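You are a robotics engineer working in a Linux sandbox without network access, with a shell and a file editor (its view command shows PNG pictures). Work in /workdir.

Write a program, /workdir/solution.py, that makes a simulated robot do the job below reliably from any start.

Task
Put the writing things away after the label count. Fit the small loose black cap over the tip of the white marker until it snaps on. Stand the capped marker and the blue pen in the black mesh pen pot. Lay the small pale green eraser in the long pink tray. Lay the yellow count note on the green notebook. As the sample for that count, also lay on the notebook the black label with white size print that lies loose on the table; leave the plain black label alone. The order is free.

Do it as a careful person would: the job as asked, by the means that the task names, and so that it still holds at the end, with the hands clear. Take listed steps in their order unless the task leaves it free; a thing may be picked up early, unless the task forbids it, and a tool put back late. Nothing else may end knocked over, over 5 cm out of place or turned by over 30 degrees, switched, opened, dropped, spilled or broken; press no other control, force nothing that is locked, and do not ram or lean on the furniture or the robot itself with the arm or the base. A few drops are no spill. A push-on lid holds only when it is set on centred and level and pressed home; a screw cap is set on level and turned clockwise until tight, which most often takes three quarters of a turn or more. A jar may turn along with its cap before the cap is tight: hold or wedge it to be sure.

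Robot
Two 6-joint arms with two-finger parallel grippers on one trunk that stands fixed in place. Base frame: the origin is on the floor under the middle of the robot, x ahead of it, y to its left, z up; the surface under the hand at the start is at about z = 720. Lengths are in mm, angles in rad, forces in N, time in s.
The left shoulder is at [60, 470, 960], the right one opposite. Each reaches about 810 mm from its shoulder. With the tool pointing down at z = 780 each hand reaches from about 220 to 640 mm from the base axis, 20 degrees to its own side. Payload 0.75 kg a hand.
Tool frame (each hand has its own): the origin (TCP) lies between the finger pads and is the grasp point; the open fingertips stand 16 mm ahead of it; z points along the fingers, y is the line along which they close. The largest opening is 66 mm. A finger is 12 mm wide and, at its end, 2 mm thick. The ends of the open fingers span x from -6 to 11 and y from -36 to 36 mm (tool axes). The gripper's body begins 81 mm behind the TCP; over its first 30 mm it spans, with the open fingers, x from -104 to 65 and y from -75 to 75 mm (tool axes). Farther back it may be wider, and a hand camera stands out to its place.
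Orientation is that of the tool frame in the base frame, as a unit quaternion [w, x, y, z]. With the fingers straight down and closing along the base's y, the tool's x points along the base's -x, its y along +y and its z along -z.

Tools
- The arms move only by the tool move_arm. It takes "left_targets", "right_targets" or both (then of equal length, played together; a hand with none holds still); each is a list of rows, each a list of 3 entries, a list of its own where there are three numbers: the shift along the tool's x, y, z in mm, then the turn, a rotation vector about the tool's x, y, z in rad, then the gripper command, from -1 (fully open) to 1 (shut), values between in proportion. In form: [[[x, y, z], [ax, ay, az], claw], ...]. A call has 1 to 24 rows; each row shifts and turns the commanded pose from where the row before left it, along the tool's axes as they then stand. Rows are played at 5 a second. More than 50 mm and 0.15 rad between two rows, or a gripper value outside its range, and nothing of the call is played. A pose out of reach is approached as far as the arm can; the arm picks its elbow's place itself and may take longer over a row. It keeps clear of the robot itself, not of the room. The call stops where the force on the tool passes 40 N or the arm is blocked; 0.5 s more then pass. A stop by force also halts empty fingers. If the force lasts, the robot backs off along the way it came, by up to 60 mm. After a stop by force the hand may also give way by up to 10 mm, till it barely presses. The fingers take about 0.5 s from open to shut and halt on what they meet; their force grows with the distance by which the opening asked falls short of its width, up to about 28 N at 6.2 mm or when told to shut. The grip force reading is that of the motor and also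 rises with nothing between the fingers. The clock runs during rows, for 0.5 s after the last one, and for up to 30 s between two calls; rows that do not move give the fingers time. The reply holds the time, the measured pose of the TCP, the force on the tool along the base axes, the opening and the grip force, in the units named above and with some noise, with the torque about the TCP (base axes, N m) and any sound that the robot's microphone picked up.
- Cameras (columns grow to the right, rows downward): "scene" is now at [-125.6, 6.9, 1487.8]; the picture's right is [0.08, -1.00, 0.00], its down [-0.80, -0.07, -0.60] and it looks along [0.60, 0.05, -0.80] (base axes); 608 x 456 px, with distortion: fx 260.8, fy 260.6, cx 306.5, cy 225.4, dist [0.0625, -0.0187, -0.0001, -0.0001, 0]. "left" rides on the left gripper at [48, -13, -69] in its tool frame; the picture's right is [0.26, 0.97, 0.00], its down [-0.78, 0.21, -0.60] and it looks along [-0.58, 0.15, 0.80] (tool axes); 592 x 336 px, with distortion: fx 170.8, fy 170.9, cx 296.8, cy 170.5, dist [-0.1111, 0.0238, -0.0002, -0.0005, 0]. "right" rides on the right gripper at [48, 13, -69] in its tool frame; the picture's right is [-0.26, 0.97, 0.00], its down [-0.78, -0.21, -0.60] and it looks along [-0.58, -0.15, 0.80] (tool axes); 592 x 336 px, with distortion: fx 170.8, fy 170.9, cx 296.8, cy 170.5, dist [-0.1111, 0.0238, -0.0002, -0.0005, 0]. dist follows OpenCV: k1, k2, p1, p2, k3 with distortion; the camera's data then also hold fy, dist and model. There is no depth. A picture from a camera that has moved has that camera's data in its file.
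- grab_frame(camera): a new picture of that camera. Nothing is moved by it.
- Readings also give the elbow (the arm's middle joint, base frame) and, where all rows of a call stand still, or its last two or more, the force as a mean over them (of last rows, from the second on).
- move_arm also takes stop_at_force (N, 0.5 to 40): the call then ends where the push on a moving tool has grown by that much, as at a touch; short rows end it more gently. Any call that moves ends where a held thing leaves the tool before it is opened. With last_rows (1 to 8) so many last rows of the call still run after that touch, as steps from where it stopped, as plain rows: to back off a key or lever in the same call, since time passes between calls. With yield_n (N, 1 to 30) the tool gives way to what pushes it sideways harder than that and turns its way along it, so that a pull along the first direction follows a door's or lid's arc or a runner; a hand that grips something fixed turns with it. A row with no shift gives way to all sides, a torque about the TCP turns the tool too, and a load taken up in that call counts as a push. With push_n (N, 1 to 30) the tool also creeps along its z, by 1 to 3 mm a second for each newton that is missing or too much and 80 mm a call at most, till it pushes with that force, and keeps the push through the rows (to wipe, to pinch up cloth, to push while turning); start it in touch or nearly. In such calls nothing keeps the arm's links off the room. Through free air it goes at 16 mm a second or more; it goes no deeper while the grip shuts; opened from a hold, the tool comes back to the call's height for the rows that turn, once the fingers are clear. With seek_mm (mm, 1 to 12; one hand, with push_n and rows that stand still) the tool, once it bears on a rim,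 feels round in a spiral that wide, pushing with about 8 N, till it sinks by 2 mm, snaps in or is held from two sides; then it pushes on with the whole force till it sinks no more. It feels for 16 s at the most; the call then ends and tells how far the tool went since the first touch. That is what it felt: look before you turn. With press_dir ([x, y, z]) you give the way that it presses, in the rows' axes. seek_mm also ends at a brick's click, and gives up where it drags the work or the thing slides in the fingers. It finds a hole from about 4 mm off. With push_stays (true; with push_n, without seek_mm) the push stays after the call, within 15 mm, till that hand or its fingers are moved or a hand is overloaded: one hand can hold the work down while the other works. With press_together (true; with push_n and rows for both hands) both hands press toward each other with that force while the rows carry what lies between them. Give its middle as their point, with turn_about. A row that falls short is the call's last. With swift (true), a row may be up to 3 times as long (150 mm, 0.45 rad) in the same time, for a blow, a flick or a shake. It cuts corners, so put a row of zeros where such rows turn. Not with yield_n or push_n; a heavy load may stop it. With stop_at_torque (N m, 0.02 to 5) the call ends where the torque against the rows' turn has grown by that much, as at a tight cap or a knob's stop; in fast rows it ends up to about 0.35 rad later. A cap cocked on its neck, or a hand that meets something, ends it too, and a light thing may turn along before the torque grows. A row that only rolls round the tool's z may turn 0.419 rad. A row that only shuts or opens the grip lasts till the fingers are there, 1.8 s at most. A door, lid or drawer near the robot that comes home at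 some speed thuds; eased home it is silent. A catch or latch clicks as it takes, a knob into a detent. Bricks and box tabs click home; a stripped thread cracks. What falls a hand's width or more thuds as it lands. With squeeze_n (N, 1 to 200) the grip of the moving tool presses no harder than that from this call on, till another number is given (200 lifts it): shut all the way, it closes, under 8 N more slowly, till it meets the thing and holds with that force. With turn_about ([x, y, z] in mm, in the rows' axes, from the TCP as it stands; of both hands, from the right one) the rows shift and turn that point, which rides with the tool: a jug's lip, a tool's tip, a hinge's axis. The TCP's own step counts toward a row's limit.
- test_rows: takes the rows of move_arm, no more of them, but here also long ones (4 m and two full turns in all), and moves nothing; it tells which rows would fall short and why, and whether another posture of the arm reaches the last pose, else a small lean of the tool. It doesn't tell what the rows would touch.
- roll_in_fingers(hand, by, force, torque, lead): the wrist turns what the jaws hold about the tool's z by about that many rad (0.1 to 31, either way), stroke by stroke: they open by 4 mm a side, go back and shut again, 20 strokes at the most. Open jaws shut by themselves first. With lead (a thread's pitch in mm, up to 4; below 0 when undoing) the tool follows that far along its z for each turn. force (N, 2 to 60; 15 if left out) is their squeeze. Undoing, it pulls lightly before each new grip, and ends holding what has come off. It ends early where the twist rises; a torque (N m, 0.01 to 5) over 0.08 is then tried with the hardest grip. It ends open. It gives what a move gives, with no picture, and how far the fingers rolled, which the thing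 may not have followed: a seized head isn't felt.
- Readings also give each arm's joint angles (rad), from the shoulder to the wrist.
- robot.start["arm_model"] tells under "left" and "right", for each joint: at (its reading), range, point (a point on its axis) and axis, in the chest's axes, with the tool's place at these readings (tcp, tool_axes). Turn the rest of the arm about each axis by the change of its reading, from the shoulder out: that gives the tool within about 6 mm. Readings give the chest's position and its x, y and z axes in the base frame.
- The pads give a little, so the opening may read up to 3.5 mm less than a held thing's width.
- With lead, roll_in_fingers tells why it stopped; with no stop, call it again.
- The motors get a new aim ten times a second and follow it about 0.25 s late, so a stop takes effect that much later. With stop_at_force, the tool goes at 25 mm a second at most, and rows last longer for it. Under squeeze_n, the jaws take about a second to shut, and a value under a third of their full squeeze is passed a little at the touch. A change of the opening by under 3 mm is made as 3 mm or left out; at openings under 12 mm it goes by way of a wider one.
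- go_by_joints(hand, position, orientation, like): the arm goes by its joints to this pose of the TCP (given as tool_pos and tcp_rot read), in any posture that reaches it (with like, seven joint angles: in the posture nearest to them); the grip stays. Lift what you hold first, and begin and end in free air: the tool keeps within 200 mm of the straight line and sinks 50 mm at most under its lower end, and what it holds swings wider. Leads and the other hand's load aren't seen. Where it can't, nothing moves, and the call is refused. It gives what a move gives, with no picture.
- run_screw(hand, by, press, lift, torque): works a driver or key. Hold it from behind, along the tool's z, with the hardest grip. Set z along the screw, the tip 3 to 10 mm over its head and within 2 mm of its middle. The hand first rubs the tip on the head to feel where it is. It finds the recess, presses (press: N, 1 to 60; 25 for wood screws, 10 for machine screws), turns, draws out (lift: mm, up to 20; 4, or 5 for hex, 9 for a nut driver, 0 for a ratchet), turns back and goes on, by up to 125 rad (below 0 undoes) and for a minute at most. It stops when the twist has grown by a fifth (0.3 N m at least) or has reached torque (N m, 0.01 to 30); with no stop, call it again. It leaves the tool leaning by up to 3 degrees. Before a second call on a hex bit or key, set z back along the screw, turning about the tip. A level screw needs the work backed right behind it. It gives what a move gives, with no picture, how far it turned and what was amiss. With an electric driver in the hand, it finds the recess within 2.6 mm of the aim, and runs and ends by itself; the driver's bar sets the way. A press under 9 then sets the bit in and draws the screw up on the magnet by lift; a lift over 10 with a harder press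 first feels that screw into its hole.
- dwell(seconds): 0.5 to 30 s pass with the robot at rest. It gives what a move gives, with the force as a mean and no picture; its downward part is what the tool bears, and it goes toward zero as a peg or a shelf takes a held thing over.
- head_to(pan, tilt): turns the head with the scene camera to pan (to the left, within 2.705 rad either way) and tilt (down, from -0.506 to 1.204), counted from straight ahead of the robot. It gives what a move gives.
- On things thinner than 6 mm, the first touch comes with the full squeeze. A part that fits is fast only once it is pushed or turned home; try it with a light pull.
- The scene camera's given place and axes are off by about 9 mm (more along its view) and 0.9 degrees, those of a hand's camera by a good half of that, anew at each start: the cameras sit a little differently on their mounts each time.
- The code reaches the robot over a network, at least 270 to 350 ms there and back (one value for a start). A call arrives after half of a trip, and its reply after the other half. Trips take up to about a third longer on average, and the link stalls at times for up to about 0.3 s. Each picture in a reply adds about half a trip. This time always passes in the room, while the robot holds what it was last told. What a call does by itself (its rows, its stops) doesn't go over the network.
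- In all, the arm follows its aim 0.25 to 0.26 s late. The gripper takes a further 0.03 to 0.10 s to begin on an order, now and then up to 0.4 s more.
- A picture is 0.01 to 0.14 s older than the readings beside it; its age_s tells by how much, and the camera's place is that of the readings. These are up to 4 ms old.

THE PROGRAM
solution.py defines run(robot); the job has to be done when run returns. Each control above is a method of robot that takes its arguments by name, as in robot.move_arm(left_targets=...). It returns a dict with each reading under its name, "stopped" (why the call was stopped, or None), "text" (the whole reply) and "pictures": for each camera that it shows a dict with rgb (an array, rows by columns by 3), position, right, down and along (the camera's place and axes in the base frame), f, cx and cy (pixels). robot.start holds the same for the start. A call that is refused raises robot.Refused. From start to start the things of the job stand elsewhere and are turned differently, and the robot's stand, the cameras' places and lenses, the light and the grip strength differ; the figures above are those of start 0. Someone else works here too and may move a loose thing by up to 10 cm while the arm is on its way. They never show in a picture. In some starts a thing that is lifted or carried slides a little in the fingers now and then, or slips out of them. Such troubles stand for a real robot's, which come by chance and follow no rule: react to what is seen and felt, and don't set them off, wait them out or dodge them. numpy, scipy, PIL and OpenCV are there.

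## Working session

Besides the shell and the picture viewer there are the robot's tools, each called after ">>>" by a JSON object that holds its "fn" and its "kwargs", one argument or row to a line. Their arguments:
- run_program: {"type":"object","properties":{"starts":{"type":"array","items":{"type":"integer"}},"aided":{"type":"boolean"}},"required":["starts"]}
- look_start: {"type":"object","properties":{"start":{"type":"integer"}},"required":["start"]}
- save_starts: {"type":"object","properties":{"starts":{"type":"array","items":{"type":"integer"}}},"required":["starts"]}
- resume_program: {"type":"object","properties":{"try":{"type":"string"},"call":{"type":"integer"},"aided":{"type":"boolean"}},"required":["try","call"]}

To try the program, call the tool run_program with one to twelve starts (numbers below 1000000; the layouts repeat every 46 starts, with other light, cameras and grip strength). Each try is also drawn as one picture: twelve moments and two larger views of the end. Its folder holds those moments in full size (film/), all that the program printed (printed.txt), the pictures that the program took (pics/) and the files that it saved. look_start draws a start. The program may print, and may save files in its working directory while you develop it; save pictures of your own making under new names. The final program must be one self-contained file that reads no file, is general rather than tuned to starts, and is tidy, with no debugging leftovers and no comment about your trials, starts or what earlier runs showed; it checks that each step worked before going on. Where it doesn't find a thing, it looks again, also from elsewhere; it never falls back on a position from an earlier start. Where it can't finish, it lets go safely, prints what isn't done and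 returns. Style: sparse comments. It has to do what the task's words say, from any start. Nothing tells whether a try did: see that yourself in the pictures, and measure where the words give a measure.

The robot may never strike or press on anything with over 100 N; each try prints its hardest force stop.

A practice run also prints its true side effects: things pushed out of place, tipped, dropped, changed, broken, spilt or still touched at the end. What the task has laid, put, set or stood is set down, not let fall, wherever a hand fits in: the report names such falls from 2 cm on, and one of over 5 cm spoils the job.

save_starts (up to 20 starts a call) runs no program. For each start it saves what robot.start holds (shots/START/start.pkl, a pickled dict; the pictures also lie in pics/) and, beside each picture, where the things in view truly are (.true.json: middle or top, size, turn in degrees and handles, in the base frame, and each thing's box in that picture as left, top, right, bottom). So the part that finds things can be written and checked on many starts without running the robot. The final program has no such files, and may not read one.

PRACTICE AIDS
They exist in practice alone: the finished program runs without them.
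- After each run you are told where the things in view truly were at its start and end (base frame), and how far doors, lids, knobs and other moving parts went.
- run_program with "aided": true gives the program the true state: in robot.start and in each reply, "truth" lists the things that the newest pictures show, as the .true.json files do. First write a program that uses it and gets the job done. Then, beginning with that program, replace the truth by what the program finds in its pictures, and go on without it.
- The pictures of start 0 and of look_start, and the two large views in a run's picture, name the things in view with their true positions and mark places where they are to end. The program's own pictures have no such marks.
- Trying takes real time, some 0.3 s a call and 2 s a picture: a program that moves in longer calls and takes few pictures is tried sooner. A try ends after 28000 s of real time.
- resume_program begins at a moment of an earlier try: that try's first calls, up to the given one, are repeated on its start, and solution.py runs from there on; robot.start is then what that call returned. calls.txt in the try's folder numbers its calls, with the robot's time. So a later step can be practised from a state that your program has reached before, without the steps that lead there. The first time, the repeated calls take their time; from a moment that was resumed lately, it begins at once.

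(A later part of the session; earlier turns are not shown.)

```bash
cd /workdir && ls && wc -l src/*.py dev/*.py
```

```text
dev
pics
runs
shots
solution.py
src
start0
   186 src/p1_geo.py
   289 src/p2_arm.py
   165 src/p3_calib.py
   183 src/p4_things.py
   222 src/p5_desk.py
   598 src/p6_jobs.py
   112 dev/ba0.py
    33 dev/base0.py
    40 dev/base1.py
    17 dev/cal1.py
    10 dev/common.py
    40 dev/dbg.py
    49 dev/fake.py
    56 dev/fing0.py
    25 dev/fit0.py
    24 dev/fr.py
    12 dev/fr2.py
    45 dev/geo.py
    11 dev/mk.py
    19 dev/mont.py
    53 dev/off.py
    33 dev/t.py
     4 dev/x.py
  2226 total
```

```bash
cd /workdir && cat src/p1_geo.py src/p2_arm.py
```

```text
"""Tidy the writing things after the label count.

Both arms are first calibrated against the table from their own pictures. All
poses are then true base-frame poses of the point between the fingertips.
"""
import collections
import contextlib
import functools
import itertools

import cv2
import numpy as np
from scipy.ndimage import map_coordinates
from scipy.optimize import least_squares
from scipy.spatial import cKDTree
from scipy.spatial.transform import Rotation

TABLE = 720.0
OPEN = 66.0
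TIP = np.array([3.4, 0.0, 16.0])  # between the fingertips, in the tool frame
BODY = 97.0  # from the fingertips back to the gripper's body
X, Y, Z = np.eye(3)


class Trouble(Exception):
    """A step did not work out."""


class Blocked(Trouble):
    """A step is out of reach, or there is no room for it yet."""


# ---------------------------------------------------------------- geometry

def norm(v):
    return float(np.linalg.norm(v))


def unit(v):
    return np.asarray(v, float) / max(norm(v), 1e-9)


def rot(v):
    return cv2.Rodrigues(np.asarray(v, float))[0]


def rotvec(R):
    return Rotation.from_matrix(R).as_rotvec()


def heading(angle):
    return np.array([np.cos(angle), np.sin(angle), 0.0])


def bearing(v):
    return float(np.arctan2(v[1], v[0]))


def level(v):
    return np.array([v[0], v[1], 0.0])


def at_height(p, z):
    return np.array([p[0], p[1], z], float)


def downward(yaw=0.0, lean=0.0, toward=0.0):
    """Fingers down, turned by yaw, then leaning to point toward a bearing."""
    return rot(lean * np.cross(heading(toward), Z)) @ rot(yaw * Z) @ np.diag([-1.0, 1.0, -1.0])


def frame(x, z):
    """Axes with the first along x and the last as near to z as can be."""
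    y = unit(np.cross(z, x))
    return np.c_[unit(x), y, np.cross(unit(x), y)]


def corners(xs, ys, zs):
    return np.array(list(itertools.product(xs, ys, zs)), float)


def ramp(x, low, high):
    return np.clip((x - low) / (high - low), 0, 1)


def turn_onto(a, b):
    axis = np.cross(a, b)
    return rot(unit(axis) * np.arctan2(norm(axis), np.dot(a, b)))


class View:
    """A picture with its camera's lens and pose."""

    def __init__(self, pic):
        self.rgb = pic["rgb"]
        self.p = np.array(pic["position"], float)
        u, _, vt = np.linalg.svd(np.array([pic["right"], pic["down"], pic["along"]], float).T)
        self.R = u @ vt
        self.f = np.array([pic["f"], pic.get("fy", pic["f"])], float)
        self.c = np.array([pic["cx"], pic["cy"]], float)
        self.dist = np.array(pic.get("dist", np.zeros(5)), float)
        self.clear = np.ones(self.rgb.shape[:2], np.uint8)

    def distort(self, n):
        k1, k2, p1, p2, k3 = self.dist
        x, y = n[..., 0], n[..., 1]
        r2 = x * x + y * y
        g = 1 + np.minimum(r2, 6) * (k1 + np.minimum(r2, 6) * (k2 + np.minimum(r2, 6) * k3))
        return np.stack([x * g + 2 * p1 * x * y + p2 * (r2 + 2 * x * x),
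                         y * g + p1 * (r2 + 2 * y * y) + 2 * p2 * x * y], -1)

    def project(self, points):
        q = (np.asarray(points, float) - self.p) @ self.R
        n = np.clip(q[..., :2] / np.maximum(q[..., 2:], 1e-3), -20, 20)
        return self.distort(n) * self.f + self.c

    def ray(self, uv):
        t = (np.asarray(uv, float) - self.c) / self.f
        n = t.copy()
        for _ in range(20):
            n += 0.8 * (t - self.distort(n))
        return np.concatenate([n, np.ones_like(n[..., :1])], -1) @ self.R.T

    def sample(self, points, image=None, how=cv2.INTER_LINEAR):
        uv = self.project(points).astype(np.float32)
        return cv2.remap(self.rgb if image is None else image, uv[..., 0], uv[..., 1], how)

    def sees(self, points):
        return self.sample(points, self.clear, cv2.INTER_NEAREST) > 0

    def hide(self, pieces):
        """Mask what these convex bodies cover."""
        covered = np.zeros_like(self.clear)
        for piece in pieces:
            piece = piece[(piece - self.p) @ self.R[:, 2] > 5]
            if len(piece) > 2:
                outline = cv2.convexHull(np.clip(self.project(piece), -9999, 9999).astype(np.int32))
                cv2.fillConvexPoly(covered, outline, 1)
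        self.clear[grow(covered, 2)] = 0

    def light(self):
        """The picture, smoothed, in units of the wood's brightness."""
        rgb = cv2.GaussianBlur(self.rgb.astype(np.float32), (0, 0), 0.7)
        wood = rgb[woody(rgb)][:, 0]
        return rgb / np.float32(np.clip(np.percentile(wood, 65), 110, 210) if len(wood) > 500 else 155)

    def colours(self):
        """How well each pixel fits each colour."""
        r, g, b = np.moveaxis(self.light + np.float32(0.02), -1, 0)
        u, v = np.log(g / r), np.log(b / g)
        return {"white": ramp(u, -0.26, -0.14) * ramp(u, 0.12, 0.04) * ramp(v, -0.36, -0.2) * ramp(g, 0.45, 0.65),
                "yellow": ramp(u, -0.38, -0.26) * ramp(u, 0.2, 0.08) * ramp(v, -0.5, -0.8),
                "green": ramp(u, 0.08, 0.22) * ramp(v, -0.18, -0.3),
                "teal": ramp(u, 0.2, 0.35) * ramp(v, -0.3, -0.2) * ramp(v, 0.2, 0.1),
                "mint": ramp(u, -0.06, 0.07) * ramp(u, 0.38, 0.28) * ramp(v, -0.36, -0.24)
                * ramp(v, 0.15, 0.05) * ramp(g, 0.4, 0.6),
                "blue": ramp(u, -0.25, -0.05) * ramp(v, 0.08, 0.25),
                "pink": ramp(u, -0.45, -0.62) * ramp(v, -0.15, 0.05),
                "black": ramp(np.maximum(r, b) - 0.5 * np.clip(u, -0.5, 0), 0.66, 0.46) * ramp(u, 0.3, 0.15),
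                "wood": ramp(u, -0.2, -0.32) * ramp(v, -0.15, -0.3) * ramp(r, 0.2, 0.35)}


def woody(rgb):
    r, g, b = np.moveaxis(rgb.astype(np.float32), -1, 0)
    return (r > 1.17 * g + 3) & (g > 1.06 * b) & (r > 35)


def grid(x0, x1, y0, y1, step, z=TABLE):
    x, y = np.meshgrid(np.arange(x0, x1, step), np.arange(y0, y1, step), indexing="ij")
    return np.stack([x, y, np.full(x.shape, float(z))], -1)


def disc(radius):
    return cv2.getStructuringElement(cv2.MORPH_ELLIPSE, (2 * int(radius) + 1,) * 2)


def grow(mask, radius):
    return cv2.dilate(mask.astype(np.uint8), disc(radius)) > 0


def shrink(mask, radius):
    return cv2.erode(mask.astype(np.uint8), disc(radius)) > 0


# ---------------------------------------------------------------- arms

def finger_pieces(width, length=BODY):
    """Corners of convex pieces of both fingers, in the fingertip frame."""
    cuts = [b for b in (0, 15, 30, 45, 60, BODY) if b <= length]
    return [np.array([[x, side * (width / 2 + min(y, 42)), -b] for b in ends
                      for x in (-5.1 - 0.33 * b, 5.1 + 0.21 * b)
                      for y in (0.09 * b, 1 + 0.42 * b + 1.1 * max(0, b - 30))])
            for side in (-1, 1) for ends in zip(cuts, cuts[1:])]


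def hand_pieces(width):
    return finger_pieces(width) + [corners((25, 62), (-34, 34), (-72, -BODY)),
                                   corners((-107, 62), (-75, 75), (-BODY, -135)),
                                   corners((-70, 70), (-50, 50), (-135, -240))]


@functools.lru_cache(None)
def hand_points(width):
    """Points spread through the hand, in the fingertip frame."""
    cloud = []
    for piece in hand_pieces(width):
        t = np.linspace(0, 1, 3 if np.ptp(piece, axis=0).max() < 100 else 7)
        mix = np.c_[1 - t, t]
        cloud.append(np.einsum("ai,bj,ck,ijkd->abcd", mix, mix, mix, piece.reshape(2, 2, 2, 3)).reshape(-1, 3))
    return np.vstack(cloud)


class Arm:
    """Kinematics, error model and motion of one arm."""

    # joint offsets, shift and turn of the base and of the tool, sag of four joints
    SPREAD = np.r_[[0.03] * 6, [3.0] * 3, [0.01] * 3, [1.0] * 3, [0.008] * 3, 0.002, 0.003, 0.01, 0.01]
    # how far a joint trails its aim, going up and going down
    FRICTION = [[0.002, 0.011, 0.006, 0.002, 0.004, 0.002], [-0.002, -0.028, -0.008, -0.002, -0.005, -0.002]]
    STIFFNESS = np.array([200.0, 160.0, 200.0, 80.0, 80.0, 80.0])  # N m / rad

    def __init__(self, robot, side):
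        self.robot, self.side = robot, side
        self.sign = 1 if side == "left" else -1
        model = robot.start["arm_model"][side]
        point, at = np.array(model["point"]), np.array(model["at"])
        self.shoulder = point[1] + robot.start["chest position"]
        upper = point[3] - point[1]
        self.links = norm(upper), norm(point[5] - point[3]), norm(np.array(model["tcp"]) - point[5])
        self.bend = np.arctan2(upper[:2] @ heading(-self.sign * at[0])[:2], upper[2]) - at[1]
        self.limits = np.array(model["range"])[[0, 1, 3, 4, 5, 6]]
        self.errors = np.zeros(len(self.SPREAD))
        self.senses = np.array([-self.sign, 1, 1, -self.sign, 1, -self.sign])
        self.snapped = False
        self.take(robot.start)
        self.aim, self.goal = self.q.copy(), self.q.copy()
        self.drive, self.offset, self.lead = np.zeros(6), np.zeros(6), np.array(self.FRICTION)
        self.opening, self.load = self.width, None
        view = View(robot.start["pictures"][side])
        p, R = self.forward(self.q)
        self.given_mount = R.T @ (view.p - p), R.T @ view.R
        self.mount = self.given_mount[0] - TIP, self.given_mount[1]

    def take(self, reply):
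        q = np.array(reply[self.side + "_joint angles"])[[0, 1, 3, 4, 5, 6]] * self.senses
        p = self.forward(q)[0]
        J = np.array([self.forward(q + 1e-4 * step)[0] - p for step in np.eye(6)]).T / 1e-4
        self.q = q + np.linalg.pinv(J) @ (reply[self.side + "_tool_pos"] - p)
        self.width = reply[self.side + "_grip_width"]
        self.grip = reply[self.side + "_grasp_force"]
        self.force = np.array(reply[self.side + "_force"])
        self.snapped |= "heard: snap" in reply["text"]
        self.reply = reply

    def forward(self, q):
        base = rot(q[0] * Z)
        fore = base @ rot((q[1] + q[2]) * Y)
        R = fore @ rot(q[3] * Z) @ rot(q[4] * Y) @ rot(q[5] * Z)
        upper = base @ [np.sin(q[1] + self.bend), 0, np.cos(q[1] + self.bend)]
        return self.shoulder + self.links[0] * upper + self.links[1] * fore[:, 2] + self.links[2] * R[:, 2], R

    def inverse(self, p, R, near=None):
        """Joints for a pose as the motors read it, and the reach left over."""
        a, b, c = self.links
        w = p - c * R[:, 2] - self.shoulder
        d = min(norm(w), a + b - 1e-3)
        elbow = np.arccos(np.clip((d * d - a * a - b * b) / (2 * a * b), -1, 1))
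        upper = np.arctan2(norm(w[:2]), w[2]) - np.arctan2(b * np.sin(elbow), a + b * np.cos(elbow))
        M = (rot(bearing(w) * Z) @ rot((upper + elbow) * Y)).T @ R
        wrist = np.array([np.arctan2(M[1, 2], M[0, 2]), np.arccos(np.clip(M[2, 2], -1, 1)),
                          np.arctan2(M[2, 1], -M[2, 0])])
        if near is not None:
            both = np.array([wrist, wrist * [1, -1, 1] + [np.pi, 0, np.pi]])
            both = (both - near[3:] + np.pi) % (2 * np.pi) - np.pi
            wrist = near[3:] + both[np.argmin(np.abs(both).sum(1))]
        return np.r_[bearing(w), upper - self.bend, elbow + self.bend, wrist], a + b - norm(w)

    def pose(self, q=None, errors=None):
        """True pose of the fingertips at these joint readings."""
        q = self.q if q is None else q
        e = self.errors if errors is None else errors
        fore = q[1] + q[2]
        hand = 0.9 * (np.sin(fore) * np.cos(q[4]) + np.cos(fore) * np.sin(q[4]) * np.cos(q[3]))
        load = np.array([7 * np.sin(q[1] + self.bend) + 4 * np.sin(fore) + hand, 4 * np.sin(fore) + hand,
                         -0.9 * np.sin(fore) * np.sin(q[4]) * np.sin(q[3]),
                         0.9 * (np.sin(fore) * np.cos(q[4]) * np.cos(q[3]) + np.cos(fore) * np.sin(q[4]))])
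        p, R = self.forward(q + e[:6] + np.r_[0, e[18:] * (load - [8, 4, 0, 0]), 0])
        B = rot(e[9:12])
        return self.shoulder + e[6:9] + B @ (p + R @ (TIP + e[12:15]) - self.shoulder), B @ R @ rot(e[15:18])

    def solve(self, p, R, near=None, spare=4.0):
        """Joint readings that truly put the fingertips at this pose, or None."""
        rp, rR = p - R @ TIP, R
        for _ in range(4):
            q, left = self.inverse(rp, rR, near)
            if left < -40:
                return None
            near = q
            (tp, tR), (fp, fR) = self.pose(q), self.forward(q)
            rR = R @ tR.T @ fR
            rp = p + R @ tR.T @ (fp - tp)
        q, left = self.inverse(rp, rR, near)
        inside = np.all(q > self.limits[:, 0] + 0.06) and np.all(q < self.limits[:, 1] - 0.06)
        return q if inside and left > spare and q[4] > 0.2 else None

    def camera(self, q=None, errors=None):
        p, R = self.pose(q, errors)
        return p + R @ self.mount[0], R @ self.mount[1]

    def hold(self, thing):
        """Take this to be where the held thing is now."""
        p, R = self.pose()
        self.load = thing.at(R.T @ (thing.p - p), R.T @ thing.R)

    def held(self, q=None):
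        p, R = self.pose(q)
        return self.load.at(p + R @ self.load.p, R @ self.load.R)

    def pose_for(self, thing):
        """Pose of the hand that puts its load there."""
        R = thing.R @ self.load.R.T
        return thing.p - R @ self.load.p, R

    def pieces(self):
        p, R = self.pose()
        return [p + piece @ R.T for piece in hand_pieces(self.width)]

    def look(self):
        view = View(self.robot.grab_frame(camera=self.side)["pictures"][self.side])
        R = view.R @ self.given_mount[1].T
        view.q = self.q = self.inverse(view.p - R @ self.given_mount[0], R, self.q)[0]
        view.arm, view.width = self, self.width
        self.locate(view)
        return view

    def locate(self, view):
        """Give a picture of this hand its true pose, and mask the fingers in it."""
        view.p, view.R = self.camera(view.q)
        p, R = self.pose(view.q)
        view.clear[:] = 1
        view.hide([p + piece @ R.T for piece in finger_pieces(view.width, 60)])

    def rows(self, aims, openings):
        rows, (p, R) = [], self.forward(self.aim)
        for q, opening in zip(aims, openings):
            p1, R1 = self.forward(q)
            claw = float(np.clip(1 - 2 * opening / OPEN, -1, 1))
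            rows.append([(R.T @ (p1 - p)).tolist(), rotvec(R.T @ R1).tolist(), claw])
            p, R = p1, R1
        return rows

    def send(self, aims, openings=None, **options):
        """Command these joint aims. Returns why the call stopped, if it did."""
        openings = [self.opening] * len(aims) if openings is None else openings
        self.opening = openings[-1]
        steps = [(q, opening) for before, aim, opening in zip([self.aim] + list(aims), aims, openings)
                 for q in self.between(before, aim, 48.0, 0.145)]
        for k in range(0, len(steps), 24):
            aims, openings = zip(*steps[k:k + 24])
            reply = self.robot.move_arm(**{self.side + "_targets": self.rows(aims, openings)}, **options)
            self.take(reply)
            self.aim = aims[-1].copy()
            why = reply["stopped"] or ("out of reach" if "out of reach" in reply["text"] else None)
            if why:
                self.aim, self.drive = self.q.copy(), np.zeros(6)
                self.resync()
                return why
        return None

    def resync(self):
        """Plan on from where the arm really is."""
        self.goal, self.offset = self.q.copy(), np.clip(self.aim - self.q, *self.lead[::-1])

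    def follow(self, path, rest=1, push=None, **options):
        """Go along a path of joint vectors, leading each joint by its friction."""
        aims, before, start = [], self.goal, self.q.copy()
        for q in path:
            way = np.where(abs(q - before) > 0.0005, np.sign(q - before), self.drive)
            self.offset = np.where(way != self.drive, np.where(way > 0, *self.lead), self.offset)
            self.drive, before = way, q
            aims.append(q + self.offset + (0 if push is None else self.leaning(push, q)))
        self.goal = path[-1].copy()
        why = self.send(aims + aims[-1:] * rest, **options)
        if push is None and not why:
            lag = np.clip(self.aim - self.q, -0.08, 0.08)
            known = ((self.q - start) * self.drive > 0.003) | ((self.goal - self.q) * self.drive > 0.001)
            self.offset = np.where(known, lag, self.offset)
            self.lead = np.where(known & [self.drive > 0, self.drive < 0], lag, self.lead)
        return why

    def between(self, q0, q1, step=30.0, turn=0.115):
        for n in itertools.count(1):
            path = np.linspace(q0, q1, n + 1)
            poses = [self.forward(q) for q in path]
            if all(norm(a[0] - b[0]) < step and np.trace(a[1].T @ b[1]) > 1 + 2 * np.cos(turn)
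                   for a, b in zip(poses, poses[1:])):
                return list(path[1:])

    def straight(self, p, R=None, step=25.0, start=None):
        """Joint path along a straight line, or None."""
        q = self.goal if start is None else start
        p0, R0 = self.pose(q)
        turn = rotvec(R0.T @ (R0 if R is None else R))
        n = int(max(norm(p - p0) / step, norm(turn) / 0.09)) + 1
        path = []
        for t in np.arange(1, n + 1) / n:
            q = self.solve(p0 + t * (p - p0), R0 @ rot(t * turn), q, spare=0.5)
            if q is None:
                return None
            path.append(q)
        return path

    def line(self, p, R=None, step=25.0, **options):
        path = self.straight(np.asarray(p, float), R, step)
        if path is None:
            raise Trouble(f"the {self.side} hand can't reach")
        return self.follow(path, **options)

    def jacobian(self, q):
        p, R = self.pose(q)
        moved = [self.pose(q + 1e-4 * step) for step in np.eye(6)]
        return np.array([np.r_[p1 - p, rotvec(R1 @ R.T)] for p1, R1 in moved]).T / 1e-4

    def settle(self, within=0.8, tries=4, slack=Z, give=0.3):
        """Nudge the fingertips onto the goal, sparing the joints that stick most."""
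        goal = self.goal.copy()
        p1, R1 = self.pose(goal)
        care = np.eye(6) * ([1.0] * 3 + [45.0] * 3)
        care[:3, :3] -= (1 - give) * np.outer(slack, slack)
        for k in range(tries + 1):
            p, R = self.pose()
            miss = care @ np.r_[p1 - p, rotvec(R1 @ R.T)]
            if norm(miss[:3]) < within and norm(miss[3:]) < 1.2 or k == tries:
                break
            J, options = care @ self.jacobian(self.q), []
            for used in itertools.product((0, 1), repeat=3):
                used = np.r_[used, 1, 1, 1]
                step = np.linalg.solve((J * used).T @ (J * used) + 200 * np.eye(6), (J * used).T @ miss)
                turning = used[:3] * np.where(step * self.drive < 0, 1, 0.1)[:3]
                options.append((norm(J @ step - miss) + turning @ [0.3, 3.0, 1.2], len(options), step))
            step = min(options)[2]
            step[abs(step) < 0.0012] = 0
            self.goal, self.offset = self.q.copy(), self.aim - self.q
            if self.follow([self.q + step]):
                return False
        self.goal, self.offset = goal, self.aim - goal
        return norm(miss[:3]) < 2 * within

    def leaning(self, force, q):
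        """Change of the joint aims that pushes with this force and moves nothing."""
        return self.jacobian(q)[:3].T @ force / 1000 / self.STIFFNESS

    def press(self, force, steps=3, **options):
        step = self.leaning(force, self.q)
        return self.send([self.aim + step * min(k / steps, 1) for k in range(1, steps + 2)], **options)

    def lift_off(self, height=8.0):
        """Rise by the shoulder alone, so that nothing drags while it sticks."""
        rise = np.array([0, -1, 0, 0, 0.5, 0]) * height / norm((self.pose()[0] - self.shoulder)[:2])
        self.goal = self.q.copy()
        self.offset = np.where(np.arange(6) == 1, self.aim - self.q, np.clip(self.aim - self.q, *self.lead[::-1]))
        for _ in range(4):
            z = self.pose()[0][2]
            why = self.follow([self.goal + rise * k / 3 for k in (1, 2, 3)])
            self.goal = self.q.copy()
            if why or self.pose()[0][2] > z + 0.4 * height:
                return why

    def fingers(self, opening, steps=1, rest=2, **options):
        openings = list(np.linspace(min(self.width, OPEN), opening, steps + 1)[1:]) + [opening] * rest
        return self.send([self.aim] * len(openings), openings, **options)
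```

```bash
cd /workdir && cat src/p3_calib.py src/p4_things.py
```

```text
# ---------------------------------------------------------------- calibration

def finger_edges(width):
    """Straight silhouette edges of the fingers, in the fingertip frame."""
    for side in (-1, 1):
        def back(b):
            return np.array([-5.1 - 0.33 * b, side * (width / 2 + 0.09 * b), -b])

        def front(b):
            return np.array([5.1 + 0.21 * b, side * (width / 2 + 0.44 + 0.42 * b), -b])
        yield np.linspace(back(2), back(40), 16), -side
        yield np.linspace([-3.5, side * width / 2, 0], [3.5, side * width / 2, 0], 8), side
        yield np.linspace(front(4), front(24), 12), side


def fit_mount(arm, views):
    """Find where the camera sits relative to the fingertips, from their outline."""
    image = np.mean([v.rgb[..., 0].astype(np.float32) - 0.5 * v.rgb[..., 2] for v in views], 0)
    image = cv2.GaussianBlur(image, (0, 0), 0.7)
    lens = View(arm.robot.start["pictures"][arm.side])
    p0, R0 = arm.given_mount[0] - TIP, arm.given_mount[1]
    edges = list(finger_edges(np.mean([v.width for v in views])))

    def outline(x):
        lens.p, lens.R = p0 + x[:3], rot(x[3:]) @ R0
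        points, normals = [], []
        for edge, side in edges:
            uv = lens.project(edge)
            t = np.gradient(uv, axis=0)
            points.append(uv)
            normals.append(side * np.c_[t[:, 1], -t[:, 0]] / np.linalg.norm(t, axis=1)[:, None])
        return np.vstack(points), np.vstack(normals)

    def brightness(uv):
        return map_coordinates(image, [uv[..., 1], uv[..., 0]], order=1)

    def contrast(x):
        uv, n = outline(np.r_[x, 0, 0, 0])
        return np.sum(brightness(uv + 3 * n) - brightness(uv - 3 * n))

    x = np.r_[max(itertools.product(np.arange(-12, 13, 2), np.arange(-12, 13, 2), np.arange(-21, 22, 3)),
                  key=contrast), 0.0, 0.0, 0.0]
    for reach in (5, 3, 2):
        uv, n = outline(x)
        probe = uv[:, None] + np.arange(-reach, reach + 0.1, 0.1)[None, :, None] * n[:, None]
        rise = brightness(probe + 0.6 * n[:, None]) - brightness(probe - 0.6 * n[:, None])
        seen = probe[np.arange(len(uv)), rise.argmax(1)]

        def misfit(x):
            uv, n = outline(x)
            return np.r_[((uv - seen) * n).sum(1), x[3:] / 0.012]
        x = least_squares(misfit, x, loss="cauchy", f_scale=reach / 4).x
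    arm.mount = p0 + x[:3], rot(x[3:]) @ R0


def table_texture(view, points, step):
    """Band-passed top view of the table, and where it can be trusted."""
    rgb = view.sample(points)
    smooth = cv2.GaussianBlur(rgb, (0, 0), 1).astype(np.float32)
    wood = woody(smooth)
    ok = view.sees(points) & (view.p[2] - TABLE > 0.42 * np.linalg.norm(points - view.p, axis=-1))
    if step < 2.5:
        wood |= smooth[..., 1] > 2 * smooth[..., 2] + 40
        raised = (smooth[..., 2] > smooth[..., 0] + 15) | (smooth.min(-1) > 1.3 * np.median(smooth[wood & ok][:, 0]))
        raised = grow(shrink(raised, 2 / step), 14 / step)
        ok &= shrink(grow(wood & ok, 9 / step), 12 / step) & ~raised
    weight = ok.astype(np.float32)
    log = np.log(rgb.astype(np.float32) + 15) * weight[..., None]

    def blurred(sigma):
        return cv2.GaussianBlur(log, (0, 0), sigma) / (cv2.GaussianBlur(weight, (0, 0), sigma)[..., None] + 1e-4)
    if step < 2:
        return (blurred(0.9) - blurred(4))[..., :2].mean(-1) * weight, ok, wood
    return (blurred(0.9) - blurred(8)) * weight[..., None], ok, wood


def match_views(views, step, half, reach, least):
    """Pairs of rays that see the same patch of the table."""
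    points = grid(130, 680, -540, 420, step)
    maps = [table_texture(v, points, step) for v in views]
    size = (2 * half + 1,) * 2
    usable = [(cv2.blur(ok.astype(np.float32), size) > 0.97) & (cv2.blur(wood.astype(np.float32), size) > 0.4)
              & (step > 2 or hasattr(v, "arm")) for v, (_, ok, wood) in zip(views, maps)]
    rng, pairs, m = np.random.default_rng(0), [], half + reach
    for a, b in itertools.product(range(m, points.shape[0] - m, half), range(m, points.shape[1] - m, half)):
        seen = list(rng.permutation([k for k, u in enumerate(usable) if u[a, b]]))
        for i, j in zip(seen, seen[1:] + seen[:1]):
            patch = maps[i][0][a - half:a + half + 1, b - half:b + half + 1]
            if i == j or (step > 2.5 and patch.std() < 0.08):
                continue
            s = cv2.matchTemplate(maps[j][0][a - m:a + m + 1, b - m:b + m + 1], patch, cv2.TM_CCOEFF_NORMED)
            _, top, _, (v, u) = cv2.minMaxLoc(s)
            if top < least or not (0 < u < 2 * reach and 0 < v < 2 * reach):
                continue
            s = s[u - 1:u + 2, v - 1:v + 2].astype(float)
            mixed = (s[2, 0] + s[0, 2] - s[2, 2] - s[0, 0]) / 4
            curve = np.array([[2 * top - s[2, 1] - s[0, 1], mixed], [mixed, 2 * top - s[1, 2] - s[1, 0]]])
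            sharp, axes = np.linalg.eigh(curve)
            if sharp[0] > 1e-4:
                fine = np.clip(np.linalg.solve(curve, [(s[2, 1] - s[0, 1]) / 2, (s[1, 2] - s[1, 0]) / 2]), -1, 1)
                there = points[a, b] + step * np.r_[fine + [u - reach, v - reach], 0]
                weight = (axes * np.sqrt(sharp / (1.02 - top))) @ axes.T / step * (1 if step > 2 else 3)
                pairs.append((i, j, (points[a, b] - views[i].p) @ views[i].R,
                              (there - views[j].p) @ views[j].R, weight))
    return [np.array(column) for column in zip(*pairs)]


def table_hits(p, R, rays):
    """Where camera rays meet the table, and how that changes with the camera's pose."""
    d = np.einsum("nij,nj->ni", R, rays)
    v = d * ((TABLE - p[:, 2]) / d[:, 2])[:, None]
    change = np.concatenate([np.tile(np.eye(3), (len(v), 1, 1)),
                             np.stack([np.cross(axis, v) for axis in np.eye(3)], -1)], -1)
    return (p + v)[:, :2], change[:, :2] - (d[:, :2] / d[:, 2:])[:, :, None] * change[:, 2:]


def calibrate(arms, views):
    """Fit both arms' errors and the head camera's pose so that all pictures of the table agree."""
    n, k = len(views), len(Arm.SPREAD)
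    fixed = [(v.p, v.R) for v in views]
    own = [[0.35] * 3 + [0.0012] * 3 if hasattr(v, "arm") else [9.0] * 3 + [0.015] * 3 for v in views]
    spread = np.r_[Arm.SPREAD, Arm.SPREAD, np.ravel(own)]
    x = np.r_[arms[0].errors, arms[1].errors, np.zeros(6 * n)]

    def place():
        chain = np.zeros((6 * n, len(x)))
        chain[:, 2 * k:] = np.eye(6 * n)
        for i, view in enumerate(views):
            p, R = fixed[i]
            if hasattr(view, "arm"):
                first = k * arms.index(view.arm)
                p, R = view.arm.camera(view.q, x[first:first + k])
                for j in range(k):
                    p1, R1 = view.arm.camera(view.q, x[first:first + k] + 1e-4 * np.eye(k)[j])
                    chain[6 * i:6 * i + 6, first + j] = np.r_[p1 - p, cv2.Rodrigues(R1 @ R.T)[0].ravel()] / 1e-4
            shift = x[2 * k + 6 * i:2 * k + 6 * i + 6]
            view.p, view.R = p + shift[:3], rot(shift[3:]) @ R
        return chain

    place()
    for stage in ((3, 10, 16, 0.6), (3, 10, 7, 0.6), (2.1, 10, 5, 0.6), (1.3, 13, 5, 0.5), (1.1, 14, 3, 0.5)):
        pairs = match_views(views, *stage)
        if not pairs or len(pairs[0]) < 40:
            raise Trouble("too little of the table was seen")
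        i, j, ray_i, ray_j, weight = pairs
        for _ in range(12):
            chain = place()
            p, R = np.array([v.p for v in views]), np.array([v.R for v in views])
            (hit_i, d_i), (hit_j, d_j) = table_hits(p[i], R[i], ray_i), table_hits(p[j], R[j], ray_j)
            r = np.einsum("nab,nb->na", weight, hit_i - hit_j)
            size = np.linalg.norm(r, axis=1)
            scale = max(1.0, 1.5 * np.median(size))
            w = 1 / np.sqrt(scale ** 2 + size ** 2)
            J = np.zeros((len(i), 2, n, 6))
            J[np.arange(len(i)), :, i], J[np.arange(len(i)), :, j] = weight @ d_i, -weight @ d_j
            for m in (i, j):  # lowering the cameras must not pass for a better fit
                J[np.arange(len(i)), :, m, 2] -= r / (p[i, 2] + p[j, 2] - 2 * TABLE)[:, None]
            J = (J * w[:, None, None, None]).reshape(-1, 6 * n)
            x = x - np.linalg.solve(chain.T @ (J.T @ J) @ chain + np.diag(spread ** -2.0),
                                    chain.T @ (J.T @ (r * w[:, None]).ravel()) + x / spread ** 2)
        place()
    arms[0].errors, arms[1].errors = x[:k], x[k:2 * k]
    return float(np.median(size)), len(size)


# ---------------------------------------------------------------- things

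def rod(colour, *profile):
    """A round part along x, from pairs of place and radius."""
    ring = np.linspace(0, 2 * np.pi, 24, endpoint=False)
    return colour, np.array([[x, r * np.cos(a), r * np.sin(a)] for x, r in profile for a in ring])


def block(colour, *size):
    return colour, corners(*[(-s / 2, s / 2) for s in size])


SHAPES = {
    "marker": [rod("white", (-64.5, 6.7), (38, 6.7)), rod("white", (38, 5.3), (47, 5.3), (57, 3.2)),
               rod("black", (57, 1.8), (64.5, 0.9))],
    "capped marker": [rod("white", (-64.5, 6.7), (38, 6.7)), rod("black", (38, 7), (71, 7))],
    "pen": [rod("blue", (-15, 4.8), (65, 4.8)), rod("black", (-55, 4.8), (-15, 4.8)),
            rod("white", (-71, 0.8), (-55, 3.8)), rod("white", (65, 2), (71, 2))],
    "cap": [rod("black", (-16.5, 7), (16.5, 7))],
    "pot": [rod("black", (-49, 38), (49, 40))],
    "eraser": [block("mint", 23.5, 9.5, 7)],
    "note": [block("yellow", 45, 44, 0.6)],
    "label": [block("black", 25, 14, 0.6)],
    "notebook": [block("green", 150, 208, 13)],
    "tray": [block("pink", 420, 43, 11)],
}
# mixes of red, green and blue that drop at a part's edge
CONTRAST = {"white": (0, 0, 1), "yellow": (0, 1, -1), "green": (-1, 1, 0), "mint": (-0.6, 1, 0),
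            "blue": (-0.6, 0, 1), "pink": (0, -1, 1), "black": (-0.6, -0.4, 0)}
ON_TABLE = np.array([[15, 0, 0, 0, 0, 0], [0, 15, 0, 0, 0, 0], [0, 0, 0, 0, 0, 0.3]])


class Thing:
    """A body of convex parts at a pose."""

    def __init__(self, kind, p, R=np.eye(3), parts=None):
        self.kind, self.p, self.R = kind, np.asarray(p, float), R
        self.parts = parts or SHAPES[kind]
        points = np.vstack([points for _, points in self.parts])
        self.low, self.high = points.min(0), points.max(0)
        self.round = len(points) > 8
        self.match = 0.0

    @property
    def axis(self):
        return self.R[:, 0]

    def at(self, p, R=None):
        return Thing(self.kind, p, self.R if R is None else R, self.parts)

    def along(self, x):
        return self.p + x * self.axis

    @property
    def bottom(self):
        return float(np.vstack(self.pieces())[:, 2].min())

    def pieces(self):
        return [self.p + points @ self.R.T for _, points in self.parts]

    def distance(self, points):
        q = np.abs((points - self.p) @ self.R - (self.high + self.low) / 2)
        half = (self.high - self.low) / 2
        q = np.stack([q[..., 0], np.hypot(q[..., 1], q[..., 2])], -1) - half[:2] if self.round else q - half
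        return np.linalg.norm(np.maximum(q, 0), axis=-1) + np.minimum(q.max(-1), 0)

    def outline(self, view):
        """Points of its silhouette in a view, with their outward normals and colours."""
        flat = [view.project(piece).astype(np.float32) for piece in self.pieces()]
        hulls = [cv2.convexHull(uv, returnPoints=False).ravel() for uv in flat]
        ranges = [norm(piece.mean(0) - view.p) for piece in self.pieces()]
        for (colour, points), uv, hull, distance in zip(self.parts, flat, hulls, ranges):
            ring = np.r_[hull, hull[0]]
            arc = np.r_[0, np.cumsum(np.linalg.norm(np.diff(uv[ring], axis=0), axis=1))]
            count = int(np.clip(arc[-1] / 2.5, 6, 90))
            places = (np.arange(count) + 0.5) * arc[-1] / count
            local, ahead = (np.stack([np.interp(places + d, arc, c) for c in points[ring].T], -1) for d in (0, 0.2))
            here = view.project(self.p + local @ self.R.T)
            t = view.project(self.p + ahead @ self.R.T) - here
            normals = np.c_[t[:, 1], -t[:, 0]] / (np.linalg.norm(t, axis=1)[:, None] + 1e-9)
            covering = [other[h] for other, h, (paint, _), far in zip(flat, hulls, self.parts, ranges)
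                        if other is not uv and (paint == colour or far < distance)]
            free = [all(cv2.pointPolygonTest(other, tuple(map(float, spot)), False) < 0 for other in covering)
                    for spot in here + normals]
            yield colour, local[free], here[free], normals[free]

    def edges(self, view, reach):
        """Its outline's points, where the view shows the edge for each, and how clearly."""
        found = []
        for colour, local, here, normals in self.outline(view):
            steps = np.arange(-reach, reach + 0.1, 0.25)
            probe = (here[:, None] + steps[:, None] * normals[:, None]).astype(np.float32)
            if len(probe):
                def read(image, shift, how=cv2.INTER_LINEAR):
                    return cv2.remap(image, (probe + shift * normals[:, None]).astype(np.float32), None, how)
                drop = (read(view.light, -0.9) - read(view.light, 0.9)) @ CONTRAST[colour]
                clear = read(view.clear, 0, cv2.INTER_NEAREST) > 0
                drop *= clear * (0.3 + 0.7 * read(view.colours[colour], -1.8))
                best = np.argmax(drop * (1 - 0.4 * (steps / reach) ** 2), 1)
                rows = np.flatnonzero(clear[:, abs(steps) < 2.1].all(1))
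                found.append((local[rows], probe[rows, best[rows]], normals[rows],
                              ramp(drop[rows, best[rows]], 0.015, 0.06)))
        return [np.concatenate(column) for column in zip(*found)] if found else None

    def fit(self, views, freedom=ON_TABLE, reaches=(6, 4, 2.5)):
        """The thing, moved onto its outline in the views. Rows of freedom are likely shifts and turns."""
        def moved(x):
            return self.at(self.p + (x @ freedom)[:3], rot((x @ freedom)[3:]) @ self.R)

        def misses(x):
            p, R = self.p + (x @ freedom)[:3], rot((x @ freedom)[3:]) @ self.R
            return np.concatenate([((view.project(p + local @ R.T) - spots) * normals).sum(1)
                                   for view, (local, spots, normals, _) in seen])

        x = np.zeros(len(freedom))
        for reach in reaches:
            seen = [(view, e) for view in views if (e := moved(x).edges(view, reach)) and len(e[0])]
            if not seen:
                return self.at(self.p)
            clearly = np.concatenate([e[3] for _, e in seen])
            for _ in range(4):
                r = misses(x)
                J = np.array([misses(x + 0.01 * d) - r for d in np.eye(len(x))]).T / 0.01
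                w = clearly / (1 + (3.5 * r / reach) ** 2)
                x = x - np.linalg.solve((J.T * w) @ J + np.eye(len(x)), (J.T * w) @ r + x)
        thing = moved(x)
        thing.match = float(np.sum(clearly * np.exp(-(misses(x) / 1.6) ** 2)) / max(len(clearly), 12))
        return thing


def box(xs, ys, zs):
    low, high = np.array([xs, ys, zs], float).T
    return Thing("box", (low + high) / 2, parts=[block("black", *(high - low))])


def top_view(views, points, colour):
    """Share of a colour at these points, the nearer and steeper views counting more."""
    total, weight = 0, 1e-12
    for view in views:
        rays = view.p - points
        w = view.sees(points) * np.maximum(rays[..., 2], 0) ** 3 / np.sum(rays * rays, -1) ** 2.25
        total, weight = total + w * view.sample(points, view.colours[colour]), weight + w
    return (total / weight).astype(np.float32)


def search(model, views, area, step, others=()):
    """Places in an area where the model, turned about the vertical, fits the colours; the best first."""
    upright = abs(model.axis[2]) > 0.9
    size = norm(model.high[:2] - model.low[:2]) / 2 if not upright else model.high[1]
    half = int((size + 9) / step)
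    bounds = np.add(area, np.array([-1, 1, -1, 1]) * half * step)
    layers = []
    for z in model.p[2] + (np.array([-0.9, 0, 0.9]) * model.high[0] if upright else np.zeros(1)):
        points = grid(*bounds, step, z)
        free = np.all([other.distance(points) > 3 for other in others], 0)
        layers.append({colour: top_view(views, points, colour) * free for colour, _ in model.parts})
    turns = [0.0] if upright else np.linspace(0, (2 if len(model.parts) > 1 else 1) * np.pi,
                                              int(np.clip(size / 1.7, 12, 48)), endpoint=False)
    scores = []
    for turn in turns:
        kernels = {colour: np.zeros((2 * half + 1,) * 2, np.float32) for colour, _ in model.parts}
        for colour, local in model.parts:
            flat = (local @ (rot(turn * Z) @ model.R).T)[:, 1::-1] / step + half
            cv2.fillConvexPoly(kernels[colour], cv2.convexHull(np.int32(8 * flat)), 1, shift=3)
        body = sum(kernels.values()) > 0
        rim = grow(body, 8 / step) & ~grow(body, 2 / step)
        scores.append(sum(cv2.filter2D(layer[colour], -1, np.float32(inside / body.sum() - rim * inside.sum() / body.sum() / rim.sum()))
                          for layer in layers for colour, inside in kernels.items()) / len(layers))
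    scores = np.array(scores)[:, half:-half, half:-half]
    best, points = scores.max(0), points[half:-half, half:-half]
    for _ in range(4):
        i, j = np.unravel_index(best.argmax(), best.shape)
        yield float(best[i, j]), model.at(at_height(points[i, j], model.p[2]),
                                          rot(turns[scores[:, i, j].argmax()] * Z) @ model.R)
        best[np.linalg.norm(points - points[i, j], axis=-1) < 12 + size / 2] = -1


def resting(kind, floor=TABLE, upright=False):
    """A model of a thing as it rests on a surface."""
    thing = Thing(kind, np.zeros(3), frame(Z, X) if upright else np.eye(3))
    return thing.at((floor - thing.bottom) * Z)
```

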